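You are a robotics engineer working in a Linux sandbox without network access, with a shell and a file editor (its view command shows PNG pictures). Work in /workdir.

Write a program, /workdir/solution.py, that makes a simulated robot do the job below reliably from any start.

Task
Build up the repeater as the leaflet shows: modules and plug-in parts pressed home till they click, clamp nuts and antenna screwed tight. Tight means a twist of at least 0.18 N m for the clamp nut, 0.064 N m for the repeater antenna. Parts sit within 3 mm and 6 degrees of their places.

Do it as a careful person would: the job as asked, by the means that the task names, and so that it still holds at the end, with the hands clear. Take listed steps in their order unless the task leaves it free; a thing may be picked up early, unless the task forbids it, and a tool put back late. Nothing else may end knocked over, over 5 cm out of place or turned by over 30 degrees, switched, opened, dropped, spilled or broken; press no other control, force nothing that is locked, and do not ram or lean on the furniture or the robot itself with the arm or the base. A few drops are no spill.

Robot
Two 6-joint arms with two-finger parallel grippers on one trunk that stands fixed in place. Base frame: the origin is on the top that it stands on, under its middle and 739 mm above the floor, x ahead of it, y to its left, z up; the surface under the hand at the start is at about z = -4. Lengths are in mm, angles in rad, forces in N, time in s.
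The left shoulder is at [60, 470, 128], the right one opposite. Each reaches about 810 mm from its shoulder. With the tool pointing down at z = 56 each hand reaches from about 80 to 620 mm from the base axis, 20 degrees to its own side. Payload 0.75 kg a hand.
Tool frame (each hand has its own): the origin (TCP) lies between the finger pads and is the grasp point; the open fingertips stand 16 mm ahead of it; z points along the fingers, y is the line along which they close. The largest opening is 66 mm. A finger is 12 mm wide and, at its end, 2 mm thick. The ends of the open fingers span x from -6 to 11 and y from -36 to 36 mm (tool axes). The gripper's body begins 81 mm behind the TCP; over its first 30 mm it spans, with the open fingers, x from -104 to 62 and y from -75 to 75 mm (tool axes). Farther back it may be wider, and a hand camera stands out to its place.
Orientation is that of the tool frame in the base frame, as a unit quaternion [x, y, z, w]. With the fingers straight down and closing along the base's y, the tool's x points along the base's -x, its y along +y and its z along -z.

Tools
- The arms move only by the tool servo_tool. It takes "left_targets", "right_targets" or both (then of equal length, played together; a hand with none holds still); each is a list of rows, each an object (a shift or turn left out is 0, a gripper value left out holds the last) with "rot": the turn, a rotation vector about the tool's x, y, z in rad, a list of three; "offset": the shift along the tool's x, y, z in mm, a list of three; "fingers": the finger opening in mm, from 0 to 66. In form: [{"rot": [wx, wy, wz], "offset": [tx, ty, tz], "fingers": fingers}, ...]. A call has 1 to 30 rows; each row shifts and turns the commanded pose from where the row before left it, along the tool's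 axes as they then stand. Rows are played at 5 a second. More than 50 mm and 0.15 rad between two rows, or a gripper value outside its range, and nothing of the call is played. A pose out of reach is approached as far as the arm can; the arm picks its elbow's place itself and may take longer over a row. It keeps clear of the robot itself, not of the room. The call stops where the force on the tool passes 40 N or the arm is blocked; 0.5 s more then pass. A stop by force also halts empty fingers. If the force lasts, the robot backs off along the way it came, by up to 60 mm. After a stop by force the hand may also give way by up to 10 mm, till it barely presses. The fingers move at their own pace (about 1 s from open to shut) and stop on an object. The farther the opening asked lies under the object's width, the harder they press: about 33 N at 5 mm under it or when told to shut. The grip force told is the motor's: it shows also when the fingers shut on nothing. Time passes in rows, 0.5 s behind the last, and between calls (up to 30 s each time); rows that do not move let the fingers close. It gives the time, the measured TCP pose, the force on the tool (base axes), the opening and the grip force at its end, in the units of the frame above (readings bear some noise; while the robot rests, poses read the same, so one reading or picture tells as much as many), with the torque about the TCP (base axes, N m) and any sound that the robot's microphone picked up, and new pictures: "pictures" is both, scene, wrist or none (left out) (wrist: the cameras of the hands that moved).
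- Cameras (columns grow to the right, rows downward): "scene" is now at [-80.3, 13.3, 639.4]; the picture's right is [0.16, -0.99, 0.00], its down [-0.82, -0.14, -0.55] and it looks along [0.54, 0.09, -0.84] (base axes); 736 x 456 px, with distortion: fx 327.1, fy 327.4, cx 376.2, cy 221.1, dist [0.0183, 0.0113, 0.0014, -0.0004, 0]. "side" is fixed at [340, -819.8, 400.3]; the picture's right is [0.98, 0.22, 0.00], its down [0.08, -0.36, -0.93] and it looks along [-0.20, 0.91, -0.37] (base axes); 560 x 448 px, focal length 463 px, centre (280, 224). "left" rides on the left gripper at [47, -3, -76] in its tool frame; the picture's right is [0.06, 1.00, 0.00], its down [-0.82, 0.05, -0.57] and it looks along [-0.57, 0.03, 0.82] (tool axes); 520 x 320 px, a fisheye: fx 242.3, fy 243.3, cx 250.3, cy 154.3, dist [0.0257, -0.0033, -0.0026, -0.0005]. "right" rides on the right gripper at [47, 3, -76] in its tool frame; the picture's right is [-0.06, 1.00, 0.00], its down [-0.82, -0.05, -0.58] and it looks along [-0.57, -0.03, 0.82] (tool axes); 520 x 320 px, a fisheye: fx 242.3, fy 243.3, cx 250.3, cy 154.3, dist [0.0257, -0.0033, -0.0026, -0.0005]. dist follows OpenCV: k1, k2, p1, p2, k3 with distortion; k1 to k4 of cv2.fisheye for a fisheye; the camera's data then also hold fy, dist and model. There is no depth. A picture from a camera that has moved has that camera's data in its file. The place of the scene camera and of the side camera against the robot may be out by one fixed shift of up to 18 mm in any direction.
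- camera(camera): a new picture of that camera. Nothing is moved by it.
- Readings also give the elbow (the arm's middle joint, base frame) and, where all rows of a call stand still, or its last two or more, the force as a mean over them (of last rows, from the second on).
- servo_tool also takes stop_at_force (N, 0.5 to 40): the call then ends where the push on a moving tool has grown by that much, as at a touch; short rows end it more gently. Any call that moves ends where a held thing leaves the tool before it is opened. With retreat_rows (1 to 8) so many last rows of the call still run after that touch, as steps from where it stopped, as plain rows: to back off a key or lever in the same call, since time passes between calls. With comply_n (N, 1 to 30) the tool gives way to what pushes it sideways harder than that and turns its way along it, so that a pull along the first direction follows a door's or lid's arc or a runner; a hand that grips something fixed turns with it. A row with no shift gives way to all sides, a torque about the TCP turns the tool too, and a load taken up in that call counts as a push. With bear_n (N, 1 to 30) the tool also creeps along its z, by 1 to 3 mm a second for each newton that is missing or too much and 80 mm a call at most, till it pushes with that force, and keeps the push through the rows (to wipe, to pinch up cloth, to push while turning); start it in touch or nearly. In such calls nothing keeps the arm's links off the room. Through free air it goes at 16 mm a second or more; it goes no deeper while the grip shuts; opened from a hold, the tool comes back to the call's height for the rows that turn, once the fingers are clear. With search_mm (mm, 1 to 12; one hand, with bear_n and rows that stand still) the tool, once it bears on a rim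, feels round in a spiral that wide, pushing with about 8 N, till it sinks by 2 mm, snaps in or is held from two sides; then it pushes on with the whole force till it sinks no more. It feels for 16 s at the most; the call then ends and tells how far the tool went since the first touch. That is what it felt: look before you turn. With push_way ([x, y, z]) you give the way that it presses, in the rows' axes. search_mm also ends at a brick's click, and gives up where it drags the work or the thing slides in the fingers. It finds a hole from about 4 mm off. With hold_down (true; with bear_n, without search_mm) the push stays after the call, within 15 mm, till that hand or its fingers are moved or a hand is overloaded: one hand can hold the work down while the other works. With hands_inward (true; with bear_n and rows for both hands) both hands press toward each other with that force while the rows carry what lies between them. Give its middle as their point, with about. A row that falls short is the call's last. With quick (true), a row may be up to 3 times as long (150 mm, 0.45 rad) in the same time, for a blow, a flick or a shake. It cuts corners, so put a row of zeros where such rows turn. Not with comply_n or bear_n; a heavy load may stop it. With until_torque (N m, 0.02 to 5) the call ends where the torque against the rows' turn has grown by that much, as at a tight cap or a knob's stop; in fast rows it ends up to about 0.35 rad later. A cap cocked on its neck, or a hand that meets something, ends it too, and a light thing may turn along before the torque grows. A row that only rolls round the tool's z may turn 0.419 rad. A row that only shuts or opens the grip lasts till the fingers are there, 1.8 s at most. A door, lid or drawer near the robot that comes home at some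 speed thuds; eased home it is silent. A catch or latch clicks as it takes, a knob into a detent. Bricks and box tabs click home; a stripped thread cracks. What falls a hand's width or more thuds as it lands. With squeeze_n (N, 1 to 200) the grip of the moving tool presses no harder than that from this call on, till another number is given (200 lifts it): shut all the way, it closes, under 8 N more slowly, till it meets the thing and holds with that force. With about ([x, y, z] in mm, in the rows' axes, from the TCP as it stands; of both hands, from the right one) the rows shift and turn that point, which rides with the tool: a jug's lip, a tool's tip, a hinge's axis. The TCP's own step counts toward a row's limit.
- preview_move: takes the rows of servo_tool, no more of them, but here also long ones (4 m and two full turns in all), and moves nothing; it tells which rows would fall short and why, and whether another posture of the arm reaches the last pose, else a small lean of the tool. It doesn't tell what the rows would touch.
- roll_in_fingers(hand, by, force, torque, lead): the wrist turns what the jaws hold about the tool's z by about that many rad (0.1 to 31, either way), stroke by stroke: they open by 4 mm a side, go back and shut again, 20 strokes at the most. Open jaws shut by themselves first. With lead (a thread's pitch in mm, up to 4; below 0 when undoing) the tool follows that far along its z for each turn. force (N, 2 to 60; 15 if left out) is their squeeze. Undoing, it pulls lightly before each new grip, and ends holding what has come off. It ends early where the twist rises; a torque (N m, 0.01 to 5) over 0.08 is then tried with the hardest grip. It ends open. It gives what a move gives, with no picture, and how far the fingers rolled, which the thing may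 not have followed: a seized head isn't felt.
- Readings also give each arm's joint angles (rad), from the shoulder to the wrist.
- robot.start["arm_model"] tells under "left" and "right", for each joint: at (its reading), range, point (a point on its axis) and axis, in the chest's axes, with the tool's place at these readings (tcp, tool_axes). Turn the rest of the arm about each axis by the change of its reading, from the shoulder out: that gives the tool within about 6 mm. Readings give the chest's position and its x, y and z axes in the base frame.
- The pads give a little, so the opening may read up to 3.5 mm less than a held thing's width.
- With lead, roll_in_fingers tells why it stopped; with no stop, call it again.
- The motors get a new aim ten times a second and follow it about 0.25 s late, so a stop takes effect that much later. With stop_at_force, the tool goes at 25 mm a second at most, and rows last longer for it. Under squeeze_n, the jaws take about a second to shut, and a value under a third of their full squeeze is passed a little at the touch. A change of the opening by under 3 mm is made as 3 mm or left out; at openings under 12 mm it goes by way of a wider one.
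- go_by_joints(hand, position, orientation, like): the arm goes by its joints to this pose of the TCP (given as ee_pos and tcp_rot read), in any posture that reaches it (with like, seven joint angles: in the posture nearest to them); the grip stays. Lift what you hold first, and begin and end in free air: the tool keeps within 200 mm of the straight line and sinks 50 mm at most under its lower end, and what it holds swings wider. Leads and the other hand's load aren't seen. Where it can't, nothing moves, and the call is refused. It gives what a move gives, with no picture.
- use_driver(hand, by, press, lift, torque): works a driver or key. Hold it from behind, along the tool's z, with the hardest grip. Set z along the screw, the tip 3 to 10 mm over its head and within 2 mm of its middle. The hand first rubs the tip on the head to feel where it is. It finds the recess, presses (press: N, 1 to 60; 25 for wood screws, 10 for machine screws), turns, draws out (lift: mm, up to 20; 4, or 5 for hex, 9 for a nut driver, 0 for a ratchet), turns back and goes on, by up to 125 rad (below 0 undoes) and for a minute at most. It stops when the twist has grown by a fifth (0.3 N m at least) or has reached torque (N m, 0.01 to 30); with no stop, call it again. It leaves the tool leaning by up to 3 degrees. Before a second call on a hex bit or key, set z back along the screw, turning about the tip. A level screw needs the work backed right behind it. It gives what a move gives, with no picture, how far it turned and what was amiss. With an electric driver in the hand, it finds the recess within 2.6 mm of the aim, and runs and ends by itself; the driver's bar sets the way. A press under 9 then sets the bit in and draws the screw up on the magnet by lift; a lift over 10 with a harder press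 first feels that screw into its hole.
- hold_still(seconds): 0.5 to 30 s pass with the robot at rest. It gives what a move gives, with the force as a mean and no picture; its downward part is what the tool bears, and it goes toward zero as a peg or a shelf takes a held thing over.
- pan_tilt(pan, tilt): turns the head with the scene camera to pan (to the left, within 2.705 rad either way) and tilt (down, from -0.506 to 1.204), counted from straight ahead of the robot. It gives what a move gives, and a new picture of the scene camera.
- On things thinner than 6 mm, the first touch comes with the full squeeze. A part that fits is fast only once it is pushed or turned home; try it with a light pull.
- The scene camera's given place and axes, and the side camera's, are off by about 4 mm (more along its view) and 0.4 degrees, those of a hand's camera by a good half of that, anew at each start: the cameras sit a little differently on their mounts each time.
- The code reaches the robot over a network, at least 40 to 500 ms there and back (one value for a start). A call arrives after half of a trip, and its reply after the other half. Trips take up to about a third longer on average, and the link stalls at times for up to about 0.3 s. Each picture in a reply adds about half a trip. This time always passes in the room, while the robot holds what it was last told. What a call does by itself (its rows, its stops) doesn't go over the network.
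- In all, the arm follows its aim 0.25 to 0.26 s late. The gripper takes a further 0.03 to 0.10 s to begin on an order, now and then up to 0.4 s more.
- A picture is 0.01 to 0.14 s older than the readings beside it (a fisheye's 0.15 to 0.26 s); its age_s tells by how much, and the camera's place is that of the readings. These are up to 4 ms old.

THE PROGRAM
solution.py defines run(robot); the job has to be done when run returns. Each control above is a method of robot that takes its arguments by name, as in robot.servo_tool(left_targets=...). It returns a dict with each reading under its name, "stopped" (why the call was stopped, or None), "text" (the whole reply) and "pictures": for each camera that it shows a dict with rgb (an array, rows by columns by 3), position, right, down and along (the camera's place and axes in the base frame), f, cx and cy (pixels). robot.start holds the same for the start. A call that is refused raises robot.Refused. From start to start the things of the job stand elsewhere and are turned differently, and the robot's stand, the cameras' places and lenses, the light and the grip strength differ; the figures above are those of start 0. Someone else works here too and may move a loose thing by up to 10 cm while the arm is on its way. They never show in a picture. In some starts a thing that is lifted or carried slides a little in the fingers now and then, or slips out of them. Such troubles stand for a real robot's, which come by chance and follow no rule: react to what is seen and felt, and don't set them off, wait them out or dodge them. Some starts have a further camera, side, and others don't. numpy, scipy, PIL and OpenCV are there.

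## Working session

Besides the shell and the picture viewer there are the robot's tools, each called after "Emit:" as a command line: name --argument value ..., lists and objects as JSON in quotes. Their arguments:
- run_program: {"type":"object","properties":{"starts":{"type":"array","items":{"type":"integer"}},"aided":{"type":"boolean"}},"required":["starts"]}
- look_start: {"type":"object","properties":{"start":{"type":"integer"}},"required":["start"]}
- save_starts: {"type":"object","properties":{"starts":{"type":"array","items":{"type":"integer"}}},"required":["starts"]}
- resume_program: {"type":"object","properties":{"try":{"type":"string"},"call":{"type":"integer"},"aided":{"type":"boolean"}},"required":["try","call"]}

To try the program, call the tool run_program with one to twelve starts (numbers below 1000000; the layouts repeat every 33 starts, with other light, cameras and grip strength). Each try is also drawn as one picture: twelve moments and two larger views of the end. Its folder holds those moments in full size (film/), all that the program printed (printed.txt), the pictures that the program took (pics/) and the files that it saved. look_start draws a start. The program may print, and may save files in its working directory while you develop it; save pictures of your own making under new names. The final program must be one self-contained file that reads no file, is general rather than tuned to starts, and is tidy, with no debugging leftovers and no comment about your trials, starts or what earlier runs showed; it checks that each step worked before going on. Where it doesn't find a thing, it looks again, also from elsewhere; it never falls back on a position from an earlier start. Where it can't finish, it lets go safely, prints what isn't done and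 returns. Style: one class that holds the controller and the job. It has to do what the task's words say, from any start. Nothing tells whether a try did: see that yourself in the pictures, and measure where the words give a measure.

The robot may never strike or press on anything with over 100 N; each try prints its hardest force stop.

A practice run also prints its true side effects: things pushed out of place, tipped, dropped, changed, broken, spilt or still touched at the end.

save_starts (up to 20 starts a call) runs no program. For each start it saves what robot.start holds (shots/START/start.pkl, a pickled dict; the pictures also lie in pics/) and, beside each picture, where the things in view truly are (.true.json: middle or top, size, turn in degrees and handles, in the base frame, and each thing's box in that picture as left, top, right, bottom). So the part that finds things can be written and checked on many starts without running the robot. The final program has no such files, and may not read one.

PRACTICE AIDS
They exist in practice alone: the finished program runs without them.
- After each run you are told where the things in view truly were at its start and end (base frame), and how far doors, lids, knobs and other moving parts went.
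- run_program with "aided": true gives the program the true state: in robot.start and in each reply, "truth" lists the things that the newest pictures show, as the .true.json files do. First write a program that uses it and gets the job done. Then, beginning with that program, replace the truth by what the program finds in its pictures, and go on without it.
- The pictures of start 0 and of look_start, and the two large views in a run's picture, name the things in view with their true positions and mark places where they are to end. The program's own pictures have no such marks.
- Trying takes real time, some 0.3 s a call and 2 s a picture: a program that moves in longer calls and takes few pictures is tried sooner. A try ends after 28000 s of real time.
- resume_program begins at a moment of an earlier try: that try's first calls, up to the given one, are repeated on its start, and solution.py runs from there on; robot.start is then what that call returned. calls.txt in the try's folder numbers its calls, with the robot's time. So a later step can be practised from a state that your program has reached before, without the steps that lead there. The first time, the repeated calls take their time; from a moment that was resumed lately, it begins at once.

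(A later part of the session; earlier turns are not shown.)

```bash
cd /workdir && cat src/p5_kit.py src/p5b_find.py
```

```text
def pinches(frame, width, points, angles, depths, final=True, cost=0.0):
    """Grasps that close along a frame's y, come from its z turned by an angle, and reach a depth past a point.

    Each row holds the tool's pose in the part's frame, the width, a cost and whether the part can be
    seated from it. Earlier points and depths are preferred.
    """
    rows = []
    for (i, point), angle, (k, depth), flip in itertools.product(enumerate(points), angles, enumerate(depths), (0, np.pi)):
        pose = shift(*point) @ frame @ turn("y", np.pi + angle * DEG) @ turn("z", flip) @ shift(*(depth * EZ - FINGER_TIP))
        rows.append(np.r_[pose.ravel(), width, cost + 0.35 * i + 0.3 * k, final])
    return np.array(rows)


def fits_hand(shape, rows):
    """Which grasps keep the hand off the part, and the fingertips too when it stands off."""
    poses, body = rows[:, :16].reshape(-1, 4, 4), [(shape, np.eye(4))]
    return ((clearance(balls_at(poses, HAND_BALLS), body) > 8)
            & (clearance(balls_at(poses, finger_balls(rows[0, 16] + 4)), body) > 1)
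            & (clearance(balls_at(poses @ shift(z=-STANDOFF), finger_balls(0)), body) > 6))


STANDOFF = 48.0
ACROSS_X, ACROSS_Y, ACROSS_Z = turn("z", np.pi / 2), np.eye(4), turn("x", np.pi / 2)
UPRIGHT, UPSIDE_DOWN = np.eye(4), turn("x", np.pi)
ON_BACK, ON_FRONT = turn("x", -np.pi / 2), turn("x", np.pi / 2)
ON_LEFT, ON_RIGHT = turn("y", -np.pi / 2), turn("y", np.pi / 2)


# By kind: how proud of its seat a part stands till it is made fast, how far it may tilt there,
# and from which side, in its own frame, a camera best sees how it lies.
KINDS = {"module": (11, 0.06, (1, 1.3, 1)), "bar": (2, 0.05, (0.3, 0.5, 1)), "nut": (6, 0.15, (0.4, 0.4, 1)),
         "link": (2, 0.2, (0.5, 1, 0.5)), "fuse": (4.5, 0.4, (0.5, 1, 0.5)), "crystal": (2, 0.25, (0.5, 1, 0.5)),
         "knob": (2, 0.2, (0.5, 0.5, 1)), "key": (4, 0.15, (0.5, 1, 0.7)), "antenna": (3.5, 0.1, (1, 1, 1))}


def part_of(name, kind, paint, shape, seat, depth, grasps, rests, turns, spots=()):
    """A part of the kit: its seat in the chassis's frame, how deep it goes in, and in how many turns it looks alike."""
    low, high = np.min(shape.boxes, (0, 1)), np.max(shape.boxes, (0, 1))
    corners = np.array(list(itertools.product(*zip(low, high))))
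    skin = np.array(list(itertools.product(*(np.linspace(a, b, int((b - a) / 16) + 2) for a, b in zip(low, high)))))
    middle, grasps = (low + high) / 2, np.vstack([rows[fits_hand(shape, rows)] for rows in grasps])
    slant = np.arccos(unit(place(grasps[:, :16].reshape(-1, 4, 4), HAND_CAMERA))[:, 2]) / DEG
    views = 0.04 * np.maximum(abs(slant - 34) - 16, 0) + 5 * (slant > 55)
    proud, tilt, side = KINDS[kind]
    return Record(
        proud=proud, tilt=tilt, sides=np.array(list(itertools.product((-1, 1), repeat=3))) * side,
        lift=75.0 if kind == "module" else 40.0,
        name=name, kind=kind, paint=paint, model=shape, seat=shift(*seat), depth=depth, spots=np.reshape(spots, (-1, 7)),
        middle=middle, size=high - low, top=high[2], balls=np.c_[skin, np.zeros(len(skin))],
        rests=[shift(z=-place(rest, corners - middle)[:, 2].min()) @ rest @ shift(*-middle) for rest in rests],
        twins=turn("z", np.arange(turns) * 2 * np.pi / turns),
        grasps=Record(poses=grasps[:, :16].reshape(-1, 4, 4), widths=grasps[:, 16], costs=grasps[:, 17],
                      final=grasps[:, 18] > 0, views=views),
        stands=[], holder=None, pose=None, seated=False, ruled_out=[])


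def module(name, paint, slot):
    body = block(32, 119.3, 2.5, 59.9, paint, 0.9)
    body.edges = body.edges[body.edges[:, 8] > -0.5]
    at_foot = body.edges[:, 11] < -0.5
    body.edges[at_foot, 9:12] = -body.edges[at_foot, 6:9]
    body.boxes = solid((-16, -60, 0), (16, 60, 60)).boxes
    pieces = [body, oblong(at(0, 32.7, 60), 24.8, 6.3, "dark"), oblong(at(0, -60, 46.1), 29.8, 9.3, "light", up=EZ)]
    pieces += [disc(at(x, -60, z), 4, "light", EZ) for x in (-11, 11) for z in (34.1, 55)]
    pieces += [oblong(at(16 * side, 0, 30), 70.2, 30.3, "light", side * EY, EZ) for side in (-1, 1)]
    pieces += [disc(at(x, LINK_Y, 60), 5.3, "dark") for x in (-9, 9) if abs(BAYS[paint] + x) < 80]
    pieces += [oblong(at(0, FRONT_Y, 60), *slot, "dark"),
               rod(4.3, 60, 70, "light", y=REAR_Y) if paint == "green" else oblong(at(0, REAR_Y, 60), *slot, "dark")]
    spots = [(x, 60 * side, z, 0, side, 0, side) for x in (-8, -4, 0, 4, 8) for z in (44, 48) for side in (-1, 1)]
    spots += [(x, y, 30 + 30 * side, 0, 0, side, side) for x in (-8, 8) for y in (-38, -25, 0, 25, 42) for side in (-1, 1)]
    grasps = [pinches(ACROSS_X, 32, [(0, 0, 42), (0, -18, 42), (0, 18, 42)], range(-180, 180, 10), [3]),
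              pinches(ACROSS_Z, 60, [(0, -4, 30), (0, -30, 30), (0, 34, 30)], range(0, 360, 10), [3, -4], final=False)]
    return part_of(name, "module", paint, model(*pieces), (BAYS[paint], -0.3, BAY_FLOOR), 25.3, grasps,
                   [ON_LEFT, ON_RIGHT, UPRIGHT, UPSIDE_DOWN, ON_BACK, ON_FRONT], 1, spots)


def plug(name, kind, paint, shape, x, y, body, depth):
    """A flat plug-in part; its frame lies under the middle of its body."""
    width, thickness, height = body
    span = height if kind == "link" else height + depth
    grasps = [pinches(ACROSS_X, width, [(0, 0, height - d) for d in (11, 8.5, 6)], np.arange(-135, 136, 7.5), [4, 2, 0]),
              pinches(ACROSS_Y, thickness, [(0, 0, height - 12)], range(-30, 31, 15), [0], cost=0.3),
              pinches(ACROSS_Z, span, [(0, 0, height - span / 2)], range(0, 360, 15), [3, 1], final=False, cost=1.5)]
    part = part_of(name, kind, paint, shape, (x, y, MODULE_TOP), depth, grasps, [ON_BACK, ON_LEFT, UPSIDE_DOWN], 2)
    part.rests, part.stands = part.rests[:1], part.rests[1:] + [UPRIGHT]
    return part


def on_faces(thickness, z, width, height, paint):
    """Print or trim on both faces of a flat part."""
    return [oblong(at(0, side * thickness / 2, z), width, height, paint, -side * EX, EZ) for side in (-1, 1)]


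def link(name, paint, x):
    shape = model(weighted(block(43.8, 11.7, 0, 19.8, paint, 2.3), 0.5 if paint == "dark" else 1),
                  *(weighted(rod(4.2, -9.7, 0, "gold", x), 1.5) for x in (-17, 17)),
                  *on_faces(12.1, 11, 20, 6.4, "dark" if paint == "light" else "light"))
    return plug(name, "link", paint, shape, x, LINK_Y, (44, 12, 20), 10)


def fuse(name, y):
    shape = model(block(25.8, 9, 0, 19.9, "beige", 1), block(20.3, 3.7, -8, 1.5, "light", 1.5))
    return plug(name, "fuse", "beige", shape, BAYS["red"], y, (26, 9, 20), 8)


def crystal(name, paint, bay, y):
    shape = model(block(19.5, 10.3, -0.5, 23.4, paint, 2.5), *on_faces(11.4, 1, 20.7, 2.9, "light"),
                  block(12, 5.7, -8.4, 1, "gold", 1.5), solid((-10, -5.5, 0), (10, 5.5, 2)))
    return plug(name, "crystal", paint, shape, BAYS[bay], y, (20, 11, 24), 8)


def plan_key():
    shape = model(block(18, 9.2, 0, 34.2, "red", 2.5), block(12, 5.7, -8.4, 1, "gold", 1.5))
    part = plug("plan key", "key", "red", shape, BAYS["green"], FRONT_Y, (18, 9, 34), 8)
    part.holder = TRAY_AT + (90, -80, 0)
    return part


def knob():
    grasps = [pinches(ACROSS_X, 20, [(0, 0, 9)], np.arange(-180, 180, 7.5), [4, 1])]
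    return part_of("squelch knob", "knob", "dark", model(rod(19.3, 0, 17.6, "dark")), (BAYS["green"], REAR_Y, MODULE_TOP), 10,
                   grasps, [UPRIGHT, UPSIDE_DOWN, ON_BACK], 24)


def nut(name, x):
    shape = model(disc(at(0, 0, 14), 24.9, "any"), disc(at(0, 0, 14), 6, "dark"), disc(at(0, 0, 4), 24.9, "any", -EY),
                  disc(at(0, 0, 0), 13, "any", -EY), disc(at(0, 0, 0), 6, "dark", -EY),
                  solid((-12.5, -12.5, 4), (12.5, 12.5, 14)), solid((-6, -6, 0), (6, 6, 4)))
    grasps = [pinches(ACROSS_X, 25, [(0, 0, 9)], np.arange(-180, 180, 7.5), [3.5, 2, 0])]
    return part_of(name, "nut", "light", shape, (x, POST_Y, MODULE_TOP + 10), STUD_TOP - MODULE_TOP - 10, grasps,
                   [UPRIGHT, UPSIDE_DOWN, ON_BACK], 24)


def antenna():
    shape = model(rod(12.3, 12, 84, "dark"), rod(15, 0, 12, "dark"))
    grasps = [pinches(ACROSS_X, 12, [(0, 0, 60), (0, 0, 45)], range(-75, 76, 15), [3])]
    part = part_of("antenna", "antenna", "dark", shape, SOCKET, 3.5, grasps, [ON_BACK], 24)
    part.stands, part.holder = [shift(z=-12)], TRAY_AT + (90, 80, 0)
    return part


def clamp_bar():
    shape = model(oblong(at(0, 0, 10), 255.5, 15.4, "light"), solid((-128, -8, 0), (128, 8, 10)),
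                  *(disc(at(x, 0, 10), 6.6, "dark") for x in (-POST_X, POST_X)))
    grasps = [pinches(ACROSS_Y, 16, [(0, 0, 5), (-15, 0, 5), (15, 0, 5)], range(-30, 31, 10), [2.5, 1])]
    return part_of("clamp bar", "bar", "light", shape, (0, POST_Y, MODULE_TOP), STUD_TOP - MODULE_TOP, grasps, [UPRIGHT], 2)


LINK_Y, FRONT_Y, REAR_Y = -48, -16, 14


def kit():
    """The parts in the leaflet's order."""
    return [module("power module", "red", (21.4, 4.5)), module("receiver module", "blue", (12.7, 6.1)),
            module("control module", "green", (12.7, 6.1)), module("transmitter module", "yellow", (12.7, 6.1)),
            clamp_bar(), nut("left clamp nut", -POST_X), nut("right clamp nut", POST_X),
            link("orange link", "orange", -52), link("white link", "light", 0), link("black link", "dark", 52),
            fuse("rear fuse", REAR_Y), fuse("front fuse", FRONT_Y),
            crystal("teal crystal", "teal", "blue", REAR_Y), crystal("purple crystal", "purple", "blue", FRONT_Y),
            crystal("brown crystal", "brown", "yellow", REAR_Y), crystal("pink crystal", "pink", "yellow", FRONT_Y),
            knob(), plan_key(), antenna()]


RESTING, LEANING = np.array([3, 3, 0.9, 0.01, 0.01, 0.08]), np.array([3, 3, 5, 0.2, 0.2, 0.1])
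GRID = 4.0


def glance(view, shape, pose, reach, hiders=(), plane=(EX, EY)):
    """Slides a model in a plane by up to the reach; gives the best agreement with the picture, and its pose."""
    line = outline(sight_of(view, shape, pose, hiders=hiders))
    if len(line.pixels) < 8:
        return 0.0, pose
    pitch = 2.0 / np.median(norm(line.flow[:, 0, :3]))
    steps = np.arange(-int(reach / pitch), int(reach / pitch) + 1) * pitch
    slides = np.stack(np.meshgrid(steps, steps), -1).reshape(-1, 2) @ plane
    skip = 1 + len(line.pixels) // 90
    scores = agreement(view, line, np.tensordot(slides @ view.pose[:3, :3], line.flow[::skip, :, :3], (1, 2)), skip)
    return scores.max() / (line.weights.sum() + 3) * line.unhidden ** 0.5, shift(*slides[scores.argmax()]) @ pose


def markings(views, part, pose, hiders):
    """How well the painted and the bare spots bear out a module's front and its top, each from -1 to 1."""
    points, normals = place(pose, part.spots[:, :3]), part.spots[:, 3:6] @ pose[:3, :3].T
    votes, counts, bare, axes = 0, 1, chroma((100, 96, 88)), abs(part.spots[:, 4:6])
    for view in views:
        pixels, eye = pixels_of(view, points), view.pose[:3, 3]
        seen = (dot(unit(eye - points), normals) > 0.25) & lookup(view.clear, pixels) & unhidden(eye, points, hiders)
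        strength = ((chroma(sample(view.rgb, pixels[None])[0]) - bare) / (chroma(PAINTS[part.paint]) - bare)).real
        votes += seen * np.clip((strength - 0.23) / 0.14, -1, 1) * part.spots[:, 6] @ axes
        counts += seen @ axes
    return votes / counts


def plainness(views, part, pose):
    """How well the ends of a nut or knob bear out a pose, from -1 to 1: the top is plain, the underside is not."""
    nutlike, votes = part.kind == "nut", [0.0]
    radii, levels, limit = (np.arange(4.8, 10.6, 0.4), (4, 14), 0.05) if nutlike else (np.arange(-6, 7, 3), (0, 17.6), 0.65)
    spokes = np.outer(np.exp(np.arange(32) * np.pi / 16 * 1j), radii)
    for view in views:
        facing = unit(place(inverse(pose), view.pose[:3, 3]) - part.middle)[2]
        points = place(pose, np.dstack([spokes.real, spokes.imag, np.full(spokes.shape, levels[int(facing > 0)])]))
        level = np.log(sample(view.rgb, pixels_of(view, points)).reshape(8, 4, -1, 3).mean((1, 3)) + 8)
        ripple = np.median((level[:, 4:] + level[:, :-4] - 2 * level[:, 2:-2]).max(1))
        if abs(facing) > 0.55:
            votes.append(np.sign(facing) * np.clip(2 - 2 * ripple / limit, -1, 0.3 if nutlike and abs(facing) > 0.95 else 0.8))
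    return max(votes, key=abs)


def credit(view, part, pose, hiders):
    """How far a fit is to be believed: less where the paint within its outline is wrong or much is hidden."""
    line = outline(sight_of(view, part.model, pose, hiders=hiders))
    own = np.isin(line.paints, [PAINT_NAMES.index(part.paint), PAINT_NAMES.index("any")])
    if not own.any():
        return 0.0
    inset = np.clip(2.5 * norm(line.flow[own, :1, :3]), 1.5, 4)
    found = chroma(sample(view.rgb, (line.pixels[own] - inset * line.normals[own])[None])[0])
    if PAINTS[part.paint] is None:
        return min(1, 0.3 + np.mean(abs(found) < 0.085)) * line.unhidden ** 0.6
    ratio = found / chroma(PAINTS[part.paint])
    return min(1, 0.3 + 1.4 * np.mean((abs(np.angle(ratio)) < 0.2) & (abs(abs(ratio) - 0.9) < 0.55))) * line.unhidden ** 0.2


def refit(views, part, pose, spread, hiders=(), tries=2):
    """The part's pose near a guess; the spread is that of shifts of its middle and of turns about it."""
    middle, back = pose @ shift(*part.middle), shift(*-part.middle)

    def sights_at(x):
        errors = shift(*np.r_[x[6:], 0, 0, 0].reshape(-1, 3).T)
        return [sight_of(view, part.model, nudged(middle, x) @ back, error @ view.pose, hiders)
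                for view, error in zip(views, errors)]

    root = np.eye(3 + 3 * len(views))
    root[:6, :6] = np.diag(spread) if np.ndim(spread) == 1 else spread
    result = fit(sights_at, root, tries)
    result.pose = nudged(middle, result.x) @ back
    return result


def best_of(views, part, poses, reach, spread, hiders=(), plane=(EX, EY), unlikely=lambda pose: 0):
    """Fits from the few poses that look likeliest at a glance at the last view."""
    guesses = sorted((glance(views[-1], part.model, pose, reach, hiders, plane) for pose in poses),
                     key=lambda guess: unlikely(guess[1]) - guess[0])
    return [refit(views, part, pose, spread, hiders, 0) for _, pose in guesses[:3 + len(poses) // 15]]


def floats(part, pose, supports):
    """Whether the part would fall from this pose, as nothing is near under its middle or under both its ends."""
    skin, middle = place(pose, part.balls[:, :3]), place(pose, part.middle)
    under = np.r_[middle + (skin - middle) * 0.9, [middle]]
    borne = skin[:, 2].min() - on_top(under, supports)[:, 2] < 6 + BAR_REST * (part.kind == "bar")
    return not (borne[-1] or (borne[:-1] & borne[-2::-1]).any())


def recognise(views, part, feet, reach, hiders=(), guesses=()):
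    """The likeliest way for the part to rest near one of some points on its supports, or near a guess.

    The result's belief tells how well the pictures bear it out, and sure whether they tell its ends apart.
    """
    flips, poses = {"module": "xyz", "nut": "x", "knob": "x"}.get(part.kind, ""), []
    step = np.clip(0.045 * norm(views[-1].pose[:3, 3] - feet[0]) / part.size.max(), 0.05, 0.3)
    for foot, rest in itertools.product(feet, part.rests[::1 + (part.kind in ("module", "knob"))] + part.stands):
        turns = max(len(part.twins) if abs(rest[2, 2]) > 0.9 else 1, 2 if flips else 1)
        poses += list(shift(*foot) @ turn("z", np.arange(0, 6.28 / turns, step)) @ rest)

    def unlikely(pose):
        return 0.15 * (part.holder is None and max(pose[2, :3] @ rest[2, :3] for rest in part.rests) < 0.7)

    def merit(result):
        result.belief = result.share * max(credit(view, part, result.pose, hiders) for view in views)
        result.belief *= 0.5 if floats(part, result.pose, hiders) else 1
        return result.belief - unlikely(result.pose)

    def ends(result):
        if part.kind == "module":
            return markings(views, part, result.pose, hiders)
        return np.full(2, plainness(views, part, result.pose))

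    best = max(best_of(views, part, poses, reach, RESTING, hiders, unlikely=unlikely), key=merit)
    best = max(best, *(refit(views, part, pose, RESTING, hiders) for pose in (*guesses, best.pose)), key=merit)
    if 0.4 * (not guesses) < best.belief < 0.8:
        leaning = max((refit(views, part, pose, LEANING, hiders, 3) for pose in (*guesses, best.pose)), key=merit)
        best = leaning if leaning.belief > best.belief + 0.12 else best
    if flips:
        pivot = shift(z=min(part.middle[2], 30))
        results = [best] + [refit(views, part, best.pose @ pivot @ turn(axis, np.pi) @ inverse(pivot), RESTING, hiders, 1)
                            for axis in flips]
        best = max(results, key=lambda result: merit(result) + 0.15 * ends(result).sum())
    best.sure = not flips or ends(best).min() > 0.45
    return best


def on_top(points, supports):
    """The points, raised or lowered to the highest of the (model, pose) supports at each."""
    level = np.full(points.shape[:-1], -np.inf)
    for shape, pose in supports:
        own, flat = place(inverse(pose), points), np.argsort(abs(pose[2, :3]))[:2]
        for box in shape.boxes:
            over = ((own[..., flat] > box[0, flat]) & (own[..., flat] < box[1, flat])).all(-1)
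            level[over] = np.maximum(level[over], place(pose, box)[:, 2].max())
    return np.concatenate([points[..., :2], level[..., None]], -1)


def drape(view, ground, hiders):
    """The view's colours on a grid of points, and how much each of them counts."""
    points = place(inverse(view.pose), ground)
    pixels = project(view, points)
    seen = lookup(view.clear, pixels) & (points[..., 2] > 0)
    seen[seen] = unhidden(view.pose[:3, 3], ground[seen], hiders)
    steepness = (view.pose[2, 3] - ground[..., 2]) / norm(points)
    return sample(view.rgb, pixels), np.float32(seen * np.maximum(steepness - 0.3, 0) * (300 / norm(points)) ** 2)


def paint_map(drapes, ground, paint):
    """How much each point of the grid stands out in the paint from its surroundings at the same height."""
    total, tiers = 0, np.rint(ground[..., 2] - ground[..., 2].min())
    gain = np.where((tiers == TRAY_AT[2]) & (paint == "light"), 4, 1)
    plain = PAINTS[paint] is None or paint in ("beige", "brown")
    for colours, weights in drapes:
        level = np.float32(likeness(colours, paint))
        for tier, limit in itertools.product(np.unique(tiers), (np.inf, 1, 0.5) if plain else ()):
            some = np.float32((tiers == tier) & (weights > 0) & (abs(level) < limit))
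            level -= (tiers == tier) * cv2.blur(level * some, (31, 31)) / (cv2.blur(some, (31, 31)) + 1e-4)
        total += weights * np.clip(gain * level, 0, 1.5)
    return total / (sum(weights for _, weights in drapes) + 0.01)


def blobs(image, part, count):
    """The cells of a paint map in which the part's footprint stands out most; longer streaks don't count."""
    width, length = np.sort(part.size)[1:] / 2 / GRID
    x, y = np.mgrid[(slice(-int(length) - 4, int(length) + 5),) * 2]
    yaws = np.arange(0, np.pi, min(0.2, 0.6 * width / length))[:, None, None]
    along, across = abs(x * np.cos(yaws) + y * np.sin(yaws)), abs(y * np.cos(yaws) - x * np.sin(yaws))
    image = image - np.max([cv2.morphologyEx(image, cv2.MORPH_OPEN, np.uint8(line))
                            for line in (along < length + 3.5) & (across < 0.5)], 0)
    score = np.zeros_like(image)
    for out in np.maximum(along - length, across - width):
        inner, ring = out < 0, (out > 1) & (out < 4)
        score = np.maximum(score, cv2.filter2D(image, -1, inner / inner.sum() - 0.8 * ring / ring.sum()))
    peaks = np.argwhere((score == ndimage.maximum_filter(score, int(width + length) + 1)) & (score > 0.06))
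    return peaks[np.argsort(-score[tuple(peaks.T)])[:count]]


def find_grip(view, part, tool, grip, expected):
    """How a part sits in the fingers, and whether it has left the grip that it had."""
    spread = np.kron(np.eye(2), tool[:3, :3]) * [1.5, 0.6, 1.5, 0.012, 0.02, 0.012]
    result = refit([view], part, tool @ grip, spread)
    if result.share > expected - 0.08 and result.strain < 2.5:
        return result, False
    x, z, angle = (a.ravel() for a in np.meshgrid(range(-18, 19, 6), range(-12, 25, 6), np.arange(-24, 25, 8) * DEG))
    pivot = tool @ shift(*PAD)
    poses = pivot @ shift(x, 0, z) @ turn("y", angle) @ shift(*-PAD) @ grip
    poses = poses[(abs(place(inverse(poses), pivot[:3, 3]) - part.middle) < part.size / 2 + 7).all(1)]

    def unlikely(pose):
        step = step_of(inverse(pivot) @ pose @ inverse(grip) @ shift(*PAD))
        return 0.004 * norm(step[:3]) + 0.4 * norm(step[3:])

    slid = best_of([view], part, poses, 3.5, spread * [2, 1, 2, 1, 2.5, 1], plane=tool[:3, :3:2].T, unlikely=unlikely)
    return max(result, *slid, key=lambda some: some.found.sum() / (some.sought.sum() + 8) - unlikely(some.pose)
               + 0.03 * (some is result)), True
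```

```bash
cd /workdir && cat src/p6_class.py
```

```text
# ---------------------------------------------------------------- the job

# What the pictures calibrate: the joints' zeros, the cameras' mounts, the bench's and the chassis's place.
ZEROS = {"left": slice(0, 6), "right": slice(6, 12)}
MOUNTS = {"left": slice(12, 18), "right": slice(18, 24)}
BENCH_PLACE, CHASSIS_PLACE = slice(24, 28), slice(28, 31)
FIRST_DOUBT = np.r_[[0.012, 0.012, 0.012, 0.035, 0.035, 0.035] * 2, [2, 2, 2, 0.004, 0.004, 0.004] * 2,
                    12, 12, 6, 0.04, 7, 7, 0.03]
DRIFT = np.r_[[0.0003] * 12, [0.03, 0.03, 0.03, 0.0001, 0.0001, 0.0001] * 2, 0.02, 0.02, 0.02, 0, 0.15, 0.15, 0.001]
OPEN, PICK_GAPE, SEAT_GAPE = 66.0, 12.0, 3.0
REGRASP, ATTEMPTS = 4.0, 5
PLUGS = ("link", "fuse", "crystal", "knob", "key")
TORQUES, PITCH, STROKE = {"nut": 0.18, "antenna": 0.064}, 1.0, 5.3
# Points of the bench that each hand looks at in a survey, and its bearing in degrees.
OUTLOOKS = {"right": [(330, -150, 0), (150, 30, 180), (300, 160, 120), (420, 10, 90)],
            "left": [(60, -150, 0), (20, 80, 180), (-60, 0, -90), (-150, -140, -90), (-280, 80, -60), (-450, 0, 0)]}


class RepeaterJob:
    """Drives the robot and builds the repeater."""

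    def __init__(self, robot):
        self.robot, self.reading = robot, robot.start
        self.state, self.doubt = np.zeros(len(FIRST_DOUBT)), np.diag(FIRST_DOUBT ** 2)
        self.aims = dict.fromkeys(HANDS)
        self.senses = {hand: np.zeros(6) for hand in HANDS}
        self.push, self.clicked, self.jolted = 0.0, False, set()
        self.goals, self.mounts, self.dice = {}, {}, np.random.default_rng(0)
        self.parts, self.pads = kit(), []
        self.held = self.grip = self.old_grip = self.grip_share = self.busy = None

    # ------------------------------------------------------------ where things are

    def read_pose(self, hand):
        return pose_of(self.reading[f"{hand}_ee_pos"], Rotation.from_quat(self.reading[f"{hand}_tcp_rot"]).as_matrix())

    def joints(self, hand):
        return joints_for(hand, self.read_pose(hand)) + self.state[ZEROS[hand]]

    def tool(self, hand):
        return tool_at(hand, self.joints(hand))

    def opening(self, hand):
        return self.reading[f"{hand}_grip_width"]

    def bench(self, state=None):
        x, y, z, yaw = (self.state if state is None else state)[BENCH_PLACE]
        return shift(x, y, z) @ turn("z", yaw)

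    def chassis(self, state=None):
        x, y, yaw = (self.state if state is None else state)[CHASSIS_PLACE]
        return self.bench(state) @ shift(x, y) @ turn("z", yaw)

    def bodies(self, without=None):
        """Everything that stands in the way, as (model, pose) pairs."""
        bench = self.bench()
        fixed = [(shape, bench) for shape in (TABLE, TRAY, ROOM, OTHER_KIT)]
        fixed += [(CHASSIS, self.chassis()), (LEAFLET, bench @ LEAFLET_AT), (STAND, np.eye(4)), *self.pads]
        return fixed + [(part.model, part.pose) for part in self.parts
                        if part.pose is not None and part is not without and part is not self.held]

    def hiders(self, without=None):
        """What may hide things from a camera, as (model, pose) pairs."""
        return [(CHASSIS, self.chassis()), (TRAY, self.bench()), (TABLE, shift(z=-3) @ self.bench()),
                *((shape, shift(z=-3) @ pose) for shape, pose in self.pads)] + [
            (part.model, part.pose) for part in self.parts if part.pose is not None and part is not without]

    def room_at(self, hand, joints, width, bodies):
        """How much room the arm has at each of these joint angles; less than none beyond their range."""
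        _, fore, tool = arm_frames(hand, joints)
        balls = [balls_at(tool, np.r_[HAND_BALLS, finger_balls(width)]), balls_at(fore, FOREARM_BALLS)]
        if self.held:
            balls.append(balls_at(tool @ self.grip, self.held.balls))
        reachable = ((joint_room(joints) > -0.13) & (abs(joints_for(hand, tool) - joints).max(-1) < 0.01)
                     & (shoulder_room(hand, tool) > -2))
        return np.where(reachable, clearance(np.concatenate(balls, -2), bodies), -99)

    # ------------------------------------------------------------ moving

    def play(self, hand, path, fingers=None, push=0.0, **options):
        """Moves along true joint angles, one row each, and ends pushing down with about this force."""
        if self.aims[hand] is None:
            self.take_aim(hand)
        rows = []
        for goal, self.push in zip(path, np.linspace(self.push, push, len(path) + 1)[1:]):
            self.senses[hand] = np.clip(self.senses[hand] + (goal - self.goals[hand]) / 0.0007, -1, 1)
            self.goals[hand] = goal
            for pose in between(self.aims[hand], self.aim_for(hand, goal), 49, 0.148):
                step = step_of(inverse(self.aims[hand]) @ pose)
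                if norm(step[:3]) < 0.6 and norm(step[3:]) < 0.006:
                    rows.append({})
                else:
                    rows.append({"offset": step[:3].tolist(), "rot": step[3:].tolist()})
                    self.aims[hand] = pose
        if fingers is not None:
            rows[0]["fingers"] = float(fingers)
        chunks = np.array_split(rows, (len(rows) + 29) // 30)
        for chunk in chunks:
            extra = options if chunk is chunks[-1] else {**options, "pictures": "none"}
            self.command("servo_tool", **{f"{hand}_targets": list(chunk)}, **extra)
            if self.reading["stopped"]:
                raise RuntimeError(self.reading["stopped"])
        if "out of reach" in self.reading["text"] and norm(self.lag(hand)[:3]) > 10:
            self.take_aim(hand)
            raise RuntimeError("out of reach")

    def command(self, control, **arguments):
        """Calls a control and keeps its reply. After a stop the commanded poses are the measured ones."""
        self.reading = getattr(self.robot, control)(**arguments)
        self.clicked |= any("heard" in line and ("snap" in line or "click" in line)
                            for line in self.reading["text"].splitlines())
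        if self.reading["stopped"]:
            self.push, self.jolted = 0.0, set(HANDS)
            for hand in HANDS:
                self.aims[hand], self.goals[hand] = self.read_pose(hand), self.joints(hand)

    def aim_for(self, hand, goal):
        """The pose to command so that the joints, with their sag and friction, come to the goal."""
        sag = sag_of(hand, goal, self.push)
        trail = (FRICTION + FRICTION_SHARE * abs(sag)) * self.senses[hand]
        return tool_at(hand, goal - self.state[ZEROS[hand]] - sag + trail)

    def take_aim(self, hand):
        """Sets the commanded pose, from which rows count, to a known one."""
        self.goals[hand], self.senses[hand] = self.joints(hand), np.zeros(6)
        aim = self.aims[hand] = self.aim_for(hand, self.goals[hand])
        self.jolted.discard(hand)
        self.command("go_by_joints", hand=hand, position=aim[:3, 3].tolist(), like=list(self.reading[f"{hand}_joint angles"]),
                     orientation=Rotation.from_matrix(aim[:3, :3]).as_quat().tolist())

    def lag(self, hand):
        """The step from the tool's goal to where it is."""
        return difference(self.tool(hand), tool_at(hand, self.goals[hand]))

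    def trim(self, hand):
        """Learns from where a move through free air ended."""
        lag = self.lag(hand)
        self.aims[hand] = nudged(self.aims[hand], lag * np.clip(norm(lag * [1, 1, 1, 150, 150, 150]) / 7, 0.3, 0.9))

    def settle(self, hand):
        """Brings the tool nearer to its goal if it has come to rest off it."""
        for _ in range(2):
            if norm(self.lag(hand)[:3]) > 2.5:
                self.trim(hand)
                self.play(hand, [self.goals[hand]] * 3)
        if norm(self.lag(hand)[:3]) > 5:
            raise RuntimeError("the fingers are blocked")

    def route(self, hand, goal):
        """The shortest free path of joint angles to the goal, by way of some postures around the straight one."""
        if joint_room(goal) < -0.1:
            raise RuntimeError("out of reach")
        ends, bodies, width = np.array([self.joints(hand), goal]), self.bodies(), self.opening(hand)
        tools, rooms = tool_at(hand, ends), self.room_at(hand, ends, width, bodies)

        def free(start, end):
            dense = np.linspace(start, end, 2 * len(joint_path(start, end)) + 1)
            away = norm(tool_at(hand, dense)[:, None, :3, 3] - tools[:, :3, 3])
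            return (self.room_at(hand, dense, width, bodies) >= np.minimum((rooms - 1.5 + 0.15 * away).min(1), 15)).all()

        scatter = self.dice.random((3, 150, 6))
        near = ends[0] + scatter[0] * (goal - ends[0]) + scatter[1] - 0.5 + scatter[2, :, :1] * (0, -0.7, 0, 0, 0, 0)
        near = np.vstack([joints_for(hand, shift(z=z) @ tools) for z in (40, 90, 160)] + [PARKED, near])
        near = np.clip(near, JOINTS_LOW, JOINTS_HIGH)
        stops = np.r_[ends, near[self.room_at(hand, near, width, bodies) > 8]]
        lengths, tested = rows_for(stops[:, None] - stops) + 3, set()
        for _ in range(400):
            before, way = csgraph.dijkstra(lengths, indices=1, return_predecessors=True)[1], [0]
            if before[0] < 0:
                break
            while way[-1] != 1:
                way.append(before[way[-1]])
            legs = list(zip(way, way[1:]))
            blocked = [(a, b) for a, b in legs if (a, b) not in tested and not free(stops[a], stops[b])]
            if not blocked:
                return np.vstack([[*joint_path(stops[a], stops[b]), stops[b]] for a, b in legs])
            tested.update(legs)
            for a, b in blocked:
                lengths[a, b] = lengths[b, a] = 0
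        raise RuntimeError("no free way for the arm")

    def travel(self, hand, goal, **options):
        """Takes a hand to these joint angles, after the other one has made room."""
        if self.busy != hand:
            self.park()
        self.busy = hand
        if hand in self.jolted:
            self.take_aim(hand)
        self.play(hand, [*self.route(hand, goal), goal], **options)
        self.trim(hand)

    def glide(self, hand, pose, stride=12, rests=0, **options):
        """Moves the tool straight to a pose, by the stride in each row."""
        path = joints_for(hand, between(tool_at(hand, self.goals[hand]), pose, stride))
        if joint_room(path).min() < -0.1:
            raise RuntimeError("out of reach")
        self.play(hand, [*path] + [path[-1]] * rests, **options)

    def relax(self, hand, push=0.0, goal=None):
        """Lets the arm rest without strain where it is, or at joint angles nearby."""
        self.goals[hand], self.senses[hand] = self.joints(hand) if goal is None else goal, np.zeros(6)
        self.play(hand, [self.goals[hand]] * 2, push=push)

    def fingers(self, hand, width, **options):
        self.command("servo_tool", **{f"{hand}_targets": [{"fingers": float(width)}, {}]}, **options)

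    # ------------------------------------------------------------ seeing

    def camera_of(self, view, state, jitter=np.zeros(6)):
        """The true pose of a view's camera by a calibration."""
        if view.hand is None:
            return nudged(view.given, jitter)
        tool = tool_at(view.hand, view.joints + state[ZEROS[view.hand]] + jitter)
        return tool @ nudged(self.mounts[view.hand], state[MOUNTS[view.hand]])

    def last_view(self, camera):
        """The view of the last reply, with the robot's own parts marked as not clear."""
        view = make_view(self.reading["pictures"][camera])
        view.hand, view.given = camera if camera in HANDS else None, view.pose
        if view.hand:
            view.joints = joints_for(camera, self.read_pose(camera))
            view.pose = self.camera_of(view, self.state)
            if self.held:
                self.held.pose = self.tool(camera) @ self.grip
            corners = place(inverse(view.pose) @ self.tool(camera), finger_corners(self.opening(camera), FINGER[:, 0]))
            cover(view, np.concatenate([corners[:, 1:], corners[:, :-1]], 2).reshape(-1, 8, 3), 3)
        return view

    def register(self, view, tries=3):
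        """Finds the view's true pose by the chassis and the tray, and learns from it."""
        size = len(self.state)
        self.doubt = self.doubt + np.diag(DRIFT ** 2)
        root = np.diag(np.r_[np.zeros(size), [0.0008] * 6 if view.hand else [7, 7, 7, 0.007, 0.007, 0.007]])
        root[:size, :size] = np.linalg.cholesky(self.doubt)
        hiders = self.hiders()
        modules = [(part, self.hiders(part)) for part in self.parts if part.seated and part.kind == "module"]

        def sights_at(x):
            state = self.state + x[:size]
            camera, chassis = self.camera_of(view, state, x[size:]), self.chassis(state)
            return [sight_of(view, CHASSIS, chassis, camera, hiders[1:]),
                    sight_of(view, TRAY, self.bench(state), camera, hiders[:1] + hiders[2:]),
                    *(sight_of(view, part.model, chassis @ part.seat, camera, others) for part, others in modules)]

        result = fit(sights_at, root, tries)
        good = result.share > 0.55 and result.found.sum() > 40
        if good:
            self.state, self.doubt = self.state + result.x[:size], result.cov[:size, :size]
            view.pose = self.camera_of(view, self.state, result.x[size:])
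            for part in self.parts:
                part.pose = self.chassis() @ part.seat if part.seated else part.pose
        return good

    def find_mounts(self):
        """Finds where each hand's camera sits by the fingers in its first picture."""
        for hand in HANDS:
            view = make_view(self.reading["pictures"][hand])
            mount = self.mounts[hand] = inverse(self.read_pose(hand)) @ view.pose
            fingers, own = fingers_model(self.opening(hand)), MOUNTS[hand]
            result = fit(lambda x: [sight_of(view, fingers, np.eye(4), nudged(mount, x))], FIRST_DOUBT[own])
            if result.share > 0.6:
                self.state[own], self.doubt[own, own] = result.x, result.cov

    def find_bench(self, view):
        """Finds the dark chassis beside the light tray."""
        x, y = np.meshgrid(np.arange(-160, 441, 4), np.arange(-120, 121, 4))
        pattern = np.float32((abs(x - TRAY_AT[0]) < 120) & (abs(y - TRAY_AT[1]) < 105)) - ((abs(x) < 135) & (abs(y) < 75))
        xs, ys, best = np.arange(-700, 900, 4), np.arange(0, 760, 4), 0
        for yaw in np.arange(-120, -59, 3) * DEG:
            frame = shift(z=20) @ turn("z", yaw)
            plan = likeness(plan_of(view, frame, xs, ys)[0], "light")
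            _, score, _, (i, j) = cv2.minMaxLoc(cv2.matchTemplate(plan, pattern, cv2.TM_CCOEFF_NORMED))
            if score > best:
                best, self.state[BENCH_PLACE] = score, (*place(frame, at(xs[i] + 160, ys[j] + 120, -25)), yaw)
        return best > 0.4 and self.register(view, 6)

    def park(self):
        """Takes the arms out of the way."""
        for hand in HANDS:
            if hand not in self.goals:
                start = self.joints(hand)
                raised = start - (0, 0.2, 0, 0, 0, 0)
                self.play(hand, np.r_[joint_path(start, raised), joint_path(raised, PARKED)], fingers=OPEN)
        if self.busy:
            self.travel(self.busy, PARKED, fingers=OPEN)
            self.busy = None

    def look_at(self, hands, point, distance, side=EZ, bearing=None, without=None):
        """Takes a picture of a point, from as near to the given side as an arm can; None if none can."""
        yaw, pitch, roll, farther = (a.ravel() for a in np.meshgrid(
            np.arange(0, 360, 20) * DEG, np.arange(-72, 49, 12) * DEG, (-0.4, 0, 0.4), (0, 40, 90)))
        gaze, reach = at(-np.sin(20 * DEG), 0, np.cos(20 * DEG)), distance + farther
        poses = shift(*point) @ turn("z", yaw) @ turn("y", np.pi - pitch) @ turn("x", roll)
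        sides = -poses[:, :3, :3] @ gaze
        poses = poses @ shift(*-(HAND_CAMERA + np.outer(reach, gaze)).T)
        cost = 8 * norm(sides - unit(side)) + abs(roll) + 0.04 * farther + (0 if bearing is None else abs(wrap(yaw - bearing)))
        options, bodies = [], self.bodies()
        for hand in hands:
            joints = joints_for(hand, poses)
            costs = (cost + 0.3 * abs(joints - self.joints(hand)).sum(1) + 0.01 * norm(point - SHOULDERS[hand]))
            order = [k for k in np.argsort(costs) if joint_room(joints[k]) > 0]
            for batch in np.array_split(order, len(order) // 60 + 1) if order else ():
                rays = point + sides[batch, None] * np.linspace(15, reach[batch], 20).T[..., None]
                good = batch[(self.room_at(hand, joints[batch], OPEN, bodies) > 18)
                             & (clearance(np.concatenate([rays, 0 * rays[..., :1]], -1), self.bodies(without)) > 2)]
                if len(good):
                    options.append((costs[good[0]], hand, joints[good[0]]))
                    break
        if not options:
            return None
        _, hand, joints = min(options)
        self.travel(hand, joints, fingers=OPEN, pictures="wrist")
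        view = self.last_view(hand)
        self.register(view)
        return view
```

```bash
cd /workdir && cat src/p6b_search.py src/p7_plan.py
```

```text
    # ------------------------------------------------------------ finding the parts

    def supports(self):
        return [(TABLE, self.bench()), *self.hiders()[:2], *self.pads,
                *((part.model, part.pose) for part in self.parts if part.seated and part.kind == "module")]

    def feet(self, part, point):
        """Points near this one at each height at which the part may rest there."""
        around = point + 0.4 * np.median(part.size) * np.array([0 * EX, EX, -EX, EY, -EY])
        levels = on_top(around, self.supports())[:, 2]
        if part.kind == "bar":
            return [at(*point[:2], z) for z in np.unique([levels.max(), *self.bench()[2, 3] + (0, BAR_REST)])]
        stacked = max(levels[0], on_top(around[:1], self.hiders(part))[0, 2])
        return [at(*point[:2], z) for z in np.unique([*levels, stacked])]

    def survey(self):
        """Looks the whole bench over with the head's camera and the hands', each time from other sides."""
        self.park()
        self.command("pan_tilt", pan=0.1, tilt=1.1)
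        scene, again = self.last_view("scene"), self.state[BENCH_PLACE].any()
        if again:
            self.register(scene)
        elif not self.find_bench(scene):
            raise RuntimeError("the chassis and the tray are not seen")
        views = []
        for hand, outlooks in OUTLOOKS.items():
            for x, y, bearing in outlooks + again * self.dice.uniform(-50, 50, np.shape(outlooks)):
                views.append(self.look_at([hand], place(self.bench(), at(x, y, 10)), 300, bearing=bearing * DEG))
        for view in filter(None, views):
            view.pose = self.camera_of(view, self.state)
        return [scene, *filter(None, views)]

    def search(self, parts, views):
        """Gives each of these parts the pose that the views bear out best, or none."""
        hints = {}
        for part in parts:
            hints[part.name] = [place(frame, point) for frame, point in ((part.pose, part.middle), (self.bench(), part.holder))
                                if frame is not None and point is not None]
            part.pose = None
        x, y = np.meshgrid(np.arange(-600, 720, GRID), np.arange(-420, 360, GRID))
        ground = on_top(place(self.bench(), np.dstack([x, y, 0 * x])), self.supports())
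        parts = sorted(parts, key=lambda part: (part.size.max() < 100, part.holder is None, PAINTS[part.paint] is None,
                                                -part.size.max()))
        for height, group in itertools.groupby(parts, lambda part: 22 if part.size.max() > 100 else 8):
            drapes = [drape(view, ground + height * EZ, self.bodies()[1:]) for view in views]
            for part in group:
                cells = [np.unravel_index(norm((ground - point)[..., :2]).argmin(), x.shape) for point in hints[part.name]]
                others = [(other.model, other.pose) for other in self.parts if other.pose is not None
                          and (PAINTS[part.paint] is None or other.paint == part.paint)]
                cells = [(i, j) for i, j in (*cells, *blobs(paint_map(drapes, ground, part.paint), part, 16))
                         if all(norm(ground[i, j, :2] - point[:2]) > 22 for point in part.ruled_out)
                         and clearance(np.r_[ground[i, j] + height * EZ, 0][None], others) > 2]
                best = 0.4
                for (rank, (i, j)), choice in itertools.product(enumerate(cells), range(min(len(views), 2))):
                    if best > 0.84 - 0.005 * rank:
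                        break
                    view = views[np.argsort([-weights[i - 2:i + 3, j - 2:j + 3].sum() for _, weights in drapes])[choice]]
                    result = recognise([view], part, self.feet(part, ground[i, j]), 1.3 * height, self.hiders(part))
                    if result.belief - 0.005 * rank > best:
                        best, part.pose = result.belief - 0.005 * rank + 0.04, result.pose
                for view in views:
                    view.slopes.clear()

    def take_stock(self):
        """Finds the bench, the parts and the pad that the clamp bar lies on."""
        self.search(self.parts, self.survey())
        for part in self.parts:
            if part.kind == "bar" and part.pose is not None:
                pose = shift(*part.pose[:2, 3], self.bench()[2, 3] + BAR_REST) @ turn("z", heading(part.pose[:2, 0]))
                self.pads = [(BAR_PAD, pose)]

    def inspect(self, part, views):
        """Looks closely at a part where it is thought to be, from more sides till it is clear how it lies."""
        looks, sides, result = [], [EZ], None
        standing = self.chassis() @ part.seat @ shift(z=part.proud)
        for count in range(5):
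            point = place(part.pose, part.middle)
            view = self.look_at(HANDS, point, 125 + part.size.max() / 2, sides[-1], without=part)
            if view is None:
                break
            looks.append(view)
            guesses = [pose for pose in (part.pose, standing) if norm(place(pose, part.middle) - point) < 30]
            result = recognise(looks[-3:], part, self.feet(part, point), 14, self.hiders(part), guesses)
            if result.belief < min(0.36 + 0.1 * count, 0.54):
                break
            part.pose = result.pose
            if result.belief > (0.56 if count else 0.78) and (result.sure or self.in_seat(part)):
                self.check_neighbours(part, view)
                part.ruled_out.clear()
                return True
            toward = unit(SHOULDERS[view.hand] - point) - 1.3 * sum(sides)
            sides.append(max(unit(part.sides @ part.pose[:3, :3].T), key=lambda side: side[:2] @ toward[:2] - 9 * (side[2] < 0.2)))
        views += looks[-1:]
        return False

    def check_neighbours(self, part, view):
        """Brings the poses of the other loose parts in a close view up to date."""
        for other in self.parts:
            if other is part or other.seated or other.pose is None or norm((other.pose - view.pose)[:3, 3]) > 260:
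                continue
            last, result = other.pose, refit([view], other, other.pose, RESTING * 1.5, self.hiders(other))
            if result.sought[0] > 20 and result.share > 0.55:
                other.pose = result.pose
            elif result.sought[0] > 20 and result.share < 0.3:
                self.search([other], [view])
                if other.pose is None or norm((other.pose - last)[:3, 3]) > 130:
                    other.pose = last

    def locate(self, part):
        """Finds a part: where it was last, else nearby, else anywhere on the bench."""
        views, last = [], part.pose

        def found(tries):
            for _ in range(tries * bool(views)):
                self.search([part], views)
                if part.pose is None:
                    return False
                point = place(part.pose, part.middle)
                if self.inspect(part, views):
                    return True
                part.ruled_out.append(point)
            return False

        if last is not None:
            if self.inspect(part, views):
                return
            point = on_top(place(last, part.middle[None]), self.supports())[0]
            views += filter(None, [self.look_at(HANDS, point, 260, bearing=bearing) for bearing in (-1.6, 1.6)])
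            if found(2):
                return
        views = self.survey()
        self.search([other for other in self.parts if not other.seated], views)
        if not found(4):
            part.ruled_out = part.ruled_out[1:] if part.pose is not None else []
            part.pose = None
            raise RuntimeError("it is not seen")

    # ------------------------------------------------------------ planning

    def grasp_costs(self, part, poses, usable, gape):
        """By pose, hand and grasp: how awkward it is to hold the part there; infinite where it can't be."""
        grasps, bodies = part.grasps, self.bodies(part)
        costs = np.full((len(poses), len(HANDS), len(usable)), np.inf)
        pairs = np.argwhere(usable & (poses[:, 2, :3] @ grasps.poses[:, :3, 2].T < -0.3))
        for batch in np.array_split(pairs, len(pairs) // 1500 + 1):
            for side, hand in enumerate(HANDS):
                tools = poses[batch[:, 0]] @ grasps.poses[batch[:, 1]]
                joints = joints_for(hand, np.array([tools, tools @ shift(z=-STANDOFF), shift(z=part.lift) @ tools]))
                slack = np.where(abs(joints - joints[0]).max((0, 2)) < 0.7, joint_room(joints).min(0), -1)
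                some = np.flatnonzero(slack > 0)
                some = some[shoulder_room(hand, tool_at(hand, joints[:, some])).min(0) > 2]
                _, fore, tool = arm_frames(hand, joints[:2, some])
                room = clearance(np.concatenate([balls_at(tool, HAND_BALLS), balls_at(fore, FOREARM_BALLS)], 2), bodies).min(0)
                some, room = some[room > 3], room[room > 3]
                widths, gaps = grasps.widths[batch[some, 1]], np.zeros(len(some))
                for width in np.unique(widths):
                    balls = np.vstack([finger_balls(min(width + gape, OPEN))] + [
                        finger_balls(min(width + gape, OPEN))[::3] - (0, 0, back, 0) for back in (20, STANDOFF)])
                    gaps[widths == width] = clearance(balls_at(tools[some[widths == width]], balls), bodies, 4.0)
                cost = (0.06 * np.maximum(15 - room, 0) + 0.25 * (4 - gaps) + 4 * np.maximum(0.25 - slack[some], 0)
                        + 1.0 * (1 + tools[some, 2, 2]))
                costs[batch[some, 0], side, batch[some, 1]] = np.where(gaps > 0.3, cost, np.inf)
        return costs

    def free_spots(self, part):
        """Points on the table, well apart, with room for the part and the fingers."""
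        x, y = np.meshgrid(np.arange(-360, 481, 20), np.arange(-260, 141, 20))
        feet = place(self.bench(), np.c_[x.ravel(), y.ravel(), 0 * x.ravel()])
        balls = np.c_[feet + 5 * EZ, np.full(len(feet), min(norm(part.size[[0, 2]]) / 2, 45))]
        room = clearance(balls[:, None], self.bodies(part)[1:], 70.0)
        reach = np.array([abs(norm(feet - shoulder) - 440) for shoulder in SHOULDERS.values()])
        merit = np.where(room > 18, room - 0.2 * reach.min(0) - 0.05 * reach.max(0), -np.inf)
        spots = []
        while len(spots) < 14 and np.isfinite(merit.max()):
            spots.append(feet[merit.argmax()])
            merit[norm(feet - spots[-1]) < 75] = -np.inf
        return spots

    def stops_for(self, part, rests):
        """Poses in which the part can be set down on the table in one of these ways."""
        stops = np.array([shift(*spot) @ turn("z", yaw * DEG) @ rest
                          for spot in self.free_spots(part) for yaw in range(0, 360, 30) for rest in rests]).reshape(-1, 4, 4)
        return stops[clearance(balls_at(stops, part.balls), self.bodies(part)[1:]) > 15]

    def plan(self, part, aside=False):
        """The first move of the easiest way to the part's seat: a hand, a grasp and where to set it down, if at all.

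        With aside the way has to lead over the table. None if there is no way.
        """
        grasps = part.grasps
        starts, seats = part.pose @ part.twins, self.chassis() @ part.seat @ part.twins
        first = self.grasp_costs(part, starts, np.ones(len(grasps.costs), bool), PICK_GAPE)
        if not np.isfinite(first).any():
            return None
        last = self.grasp_costs(part, shift(z=part.proud) @ seats, grasps.final, SEAT_GAPE)
        take, seat = first.min(0) + grasps.costs, last.min(0) + grasps.views
        onward, stops = seat, None
        for breadth in (30, 150):
            if (take + onward).min() < (5 + 2 * REGRASP if breadth > 30 else 5 * (not aside)):
                break
            usable = np.zeros(len(grasps.costs), bool)
            for costs in (*take, *(seat + grasps.costs)):
                ranked = np.argsort(costs)[:np.isfinite(costs).sum()]
                usable[ranked[:breadth // 2]] = usable[ranked[::len(ranked) // breadth + 1]] = True
            usable[grasps.costs == 0] |= breadth > 30
            stops = self.stops_for(part, part.rests)
            middle = self.grasp_costs(part, stops, usable, PICK_GAPE)
            for _ in range(3):
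                via = middle + (middle + grasps.costs + onward).min((1, 2), keepdims=True) + REGRASP
                onward = np.minimum(seat, via.min(0, initial=np.inf))
        total = take + (via.min(0, initial=np.inf) if aside else onward)
        if not np.isfinite(total.min()):
            return None
        side, grasp = np.unravel_index(total.argmin(), total.shape)
        part.pose = starts[first[:, side, grasp].argmin()]
        direct = onward[side, grasp] == seat[side, grasp] and not aside
        return Record(hand=HANDS[side], index=grasp, grasp=grasps.poses[grasp], width=grasps.widths[grasp], cost=total.min(),
                      twin=part.twins[last[:, side, grasp].argmin() * direct],
                      stop=None if direct else stops[via[:, side, grasp].argmin()])

    def plan_touch(self, part, pose, point, way=0 * EX):
        """A hand and a tool pose that put the shut fingertips on a point of the part's top, and can go on by a way."""
        yaw, lean = (a.ravel() * DEG for a in np.meshgrid(range(0, 360, 15), range(-48, 49, 6)))
        poses = shift(*point) @ shift(z=4.85 * abs(np.sin(lean))) @ turn("z", heading(pose[:2, 0]) + yaw)
        poses = poses @ turn("y", np.pi + lean) @ shift(*-FINGER_TIP)
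        others, costs = self.bodies(part), []
        for hand in HANDS:
            joints = joints_for(hand, np.array([poses, shift(*way) @ poses, shift(z=30) @ poses, shift(*way + 30 * EZ) @ poses]))
            slack = np.where(abs(joints - joints[0]).max((0, 2)) < 1, joint_room(joints).min(0), -1)
            room = np.minimum(self.room_at(hand, joints[0], 0, others + [(part.model, shift(z=-3) @ pose)]),
                              self.room_at(hand, joints[1], 0, others))
            cost = (3 * abs(lean) + 6 * np.maximum(0.3 - slack, 0) + np.maximum(2.5 - room, 0) + 0.6 * (hand != self.busy)
                    + 0.1 * abs(joints[0] - self.joints(hand)).sum(1))
            costs.append(np.where((slack > 0) & (room > 0), cost, np.inf))
        side, best = np.unravel_index(np.argmin(costs), (len(HANDS), len(poses)))
        return Record(hand=HANDS[side], pose=poses[best], way=way) if np.isfinite(costs[side][best]) else None

    def plan_drag(self, part):
        """A touch that drags the part along a free, straight way to where more grasps reach it."""
        yaws, lengths = np.arange(0, 360, 20) * DEG + heading(self.bench()[:2, 0]), np.arange(0, 121, 5)
        ways = lengths[:, None, None] * turn("z", yaws)[:, :3, 0]
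        poses = shift(*np.moveaxis(ways, -1, 0)) @ part.pose
        room = clearance(balls_at(shift(z=4) @ poses, part.balls), self.bodies(part), 1.0)
        ends = (np.minimum.accumulate(room) > room[0] - 1.5) & (lengths[:, None] % 30 == 0) & (lengths[:, None] > 0)
        ends[ends] = [not floats(part, pose, self.hiders(part)) for pose in poses[ends]]
        costs = self.grasp_costs(part, (poses[ends][:, None] @ part.twins).reshape(-1, 4, 4), part.grasps.costs < 0.4, PICK_GAPE)
        counts = np.isfinite(costs).sum((1, 2)).reshape(-1, len(part.twins)).sum(1)
        longest = part.pose[:3, part.size.argmax()] * part.size.max()
        for way in ways[ends][np.argsort(norm(ways[ends]) / 300 - counts / counts.max(initial=1))][:8]:
            for point in on_top(place(part.pose, part.middle) + np.outer((0, -0.25, 0.25), longest), [(part.model, part.pose)]):
                touch = self.plan_touch(part, part.pose, point, way) if np.isfinite(point[2]) else None
                if touch:
                    return touch
        raise RuntimeError("the fingers can't get at it")
```

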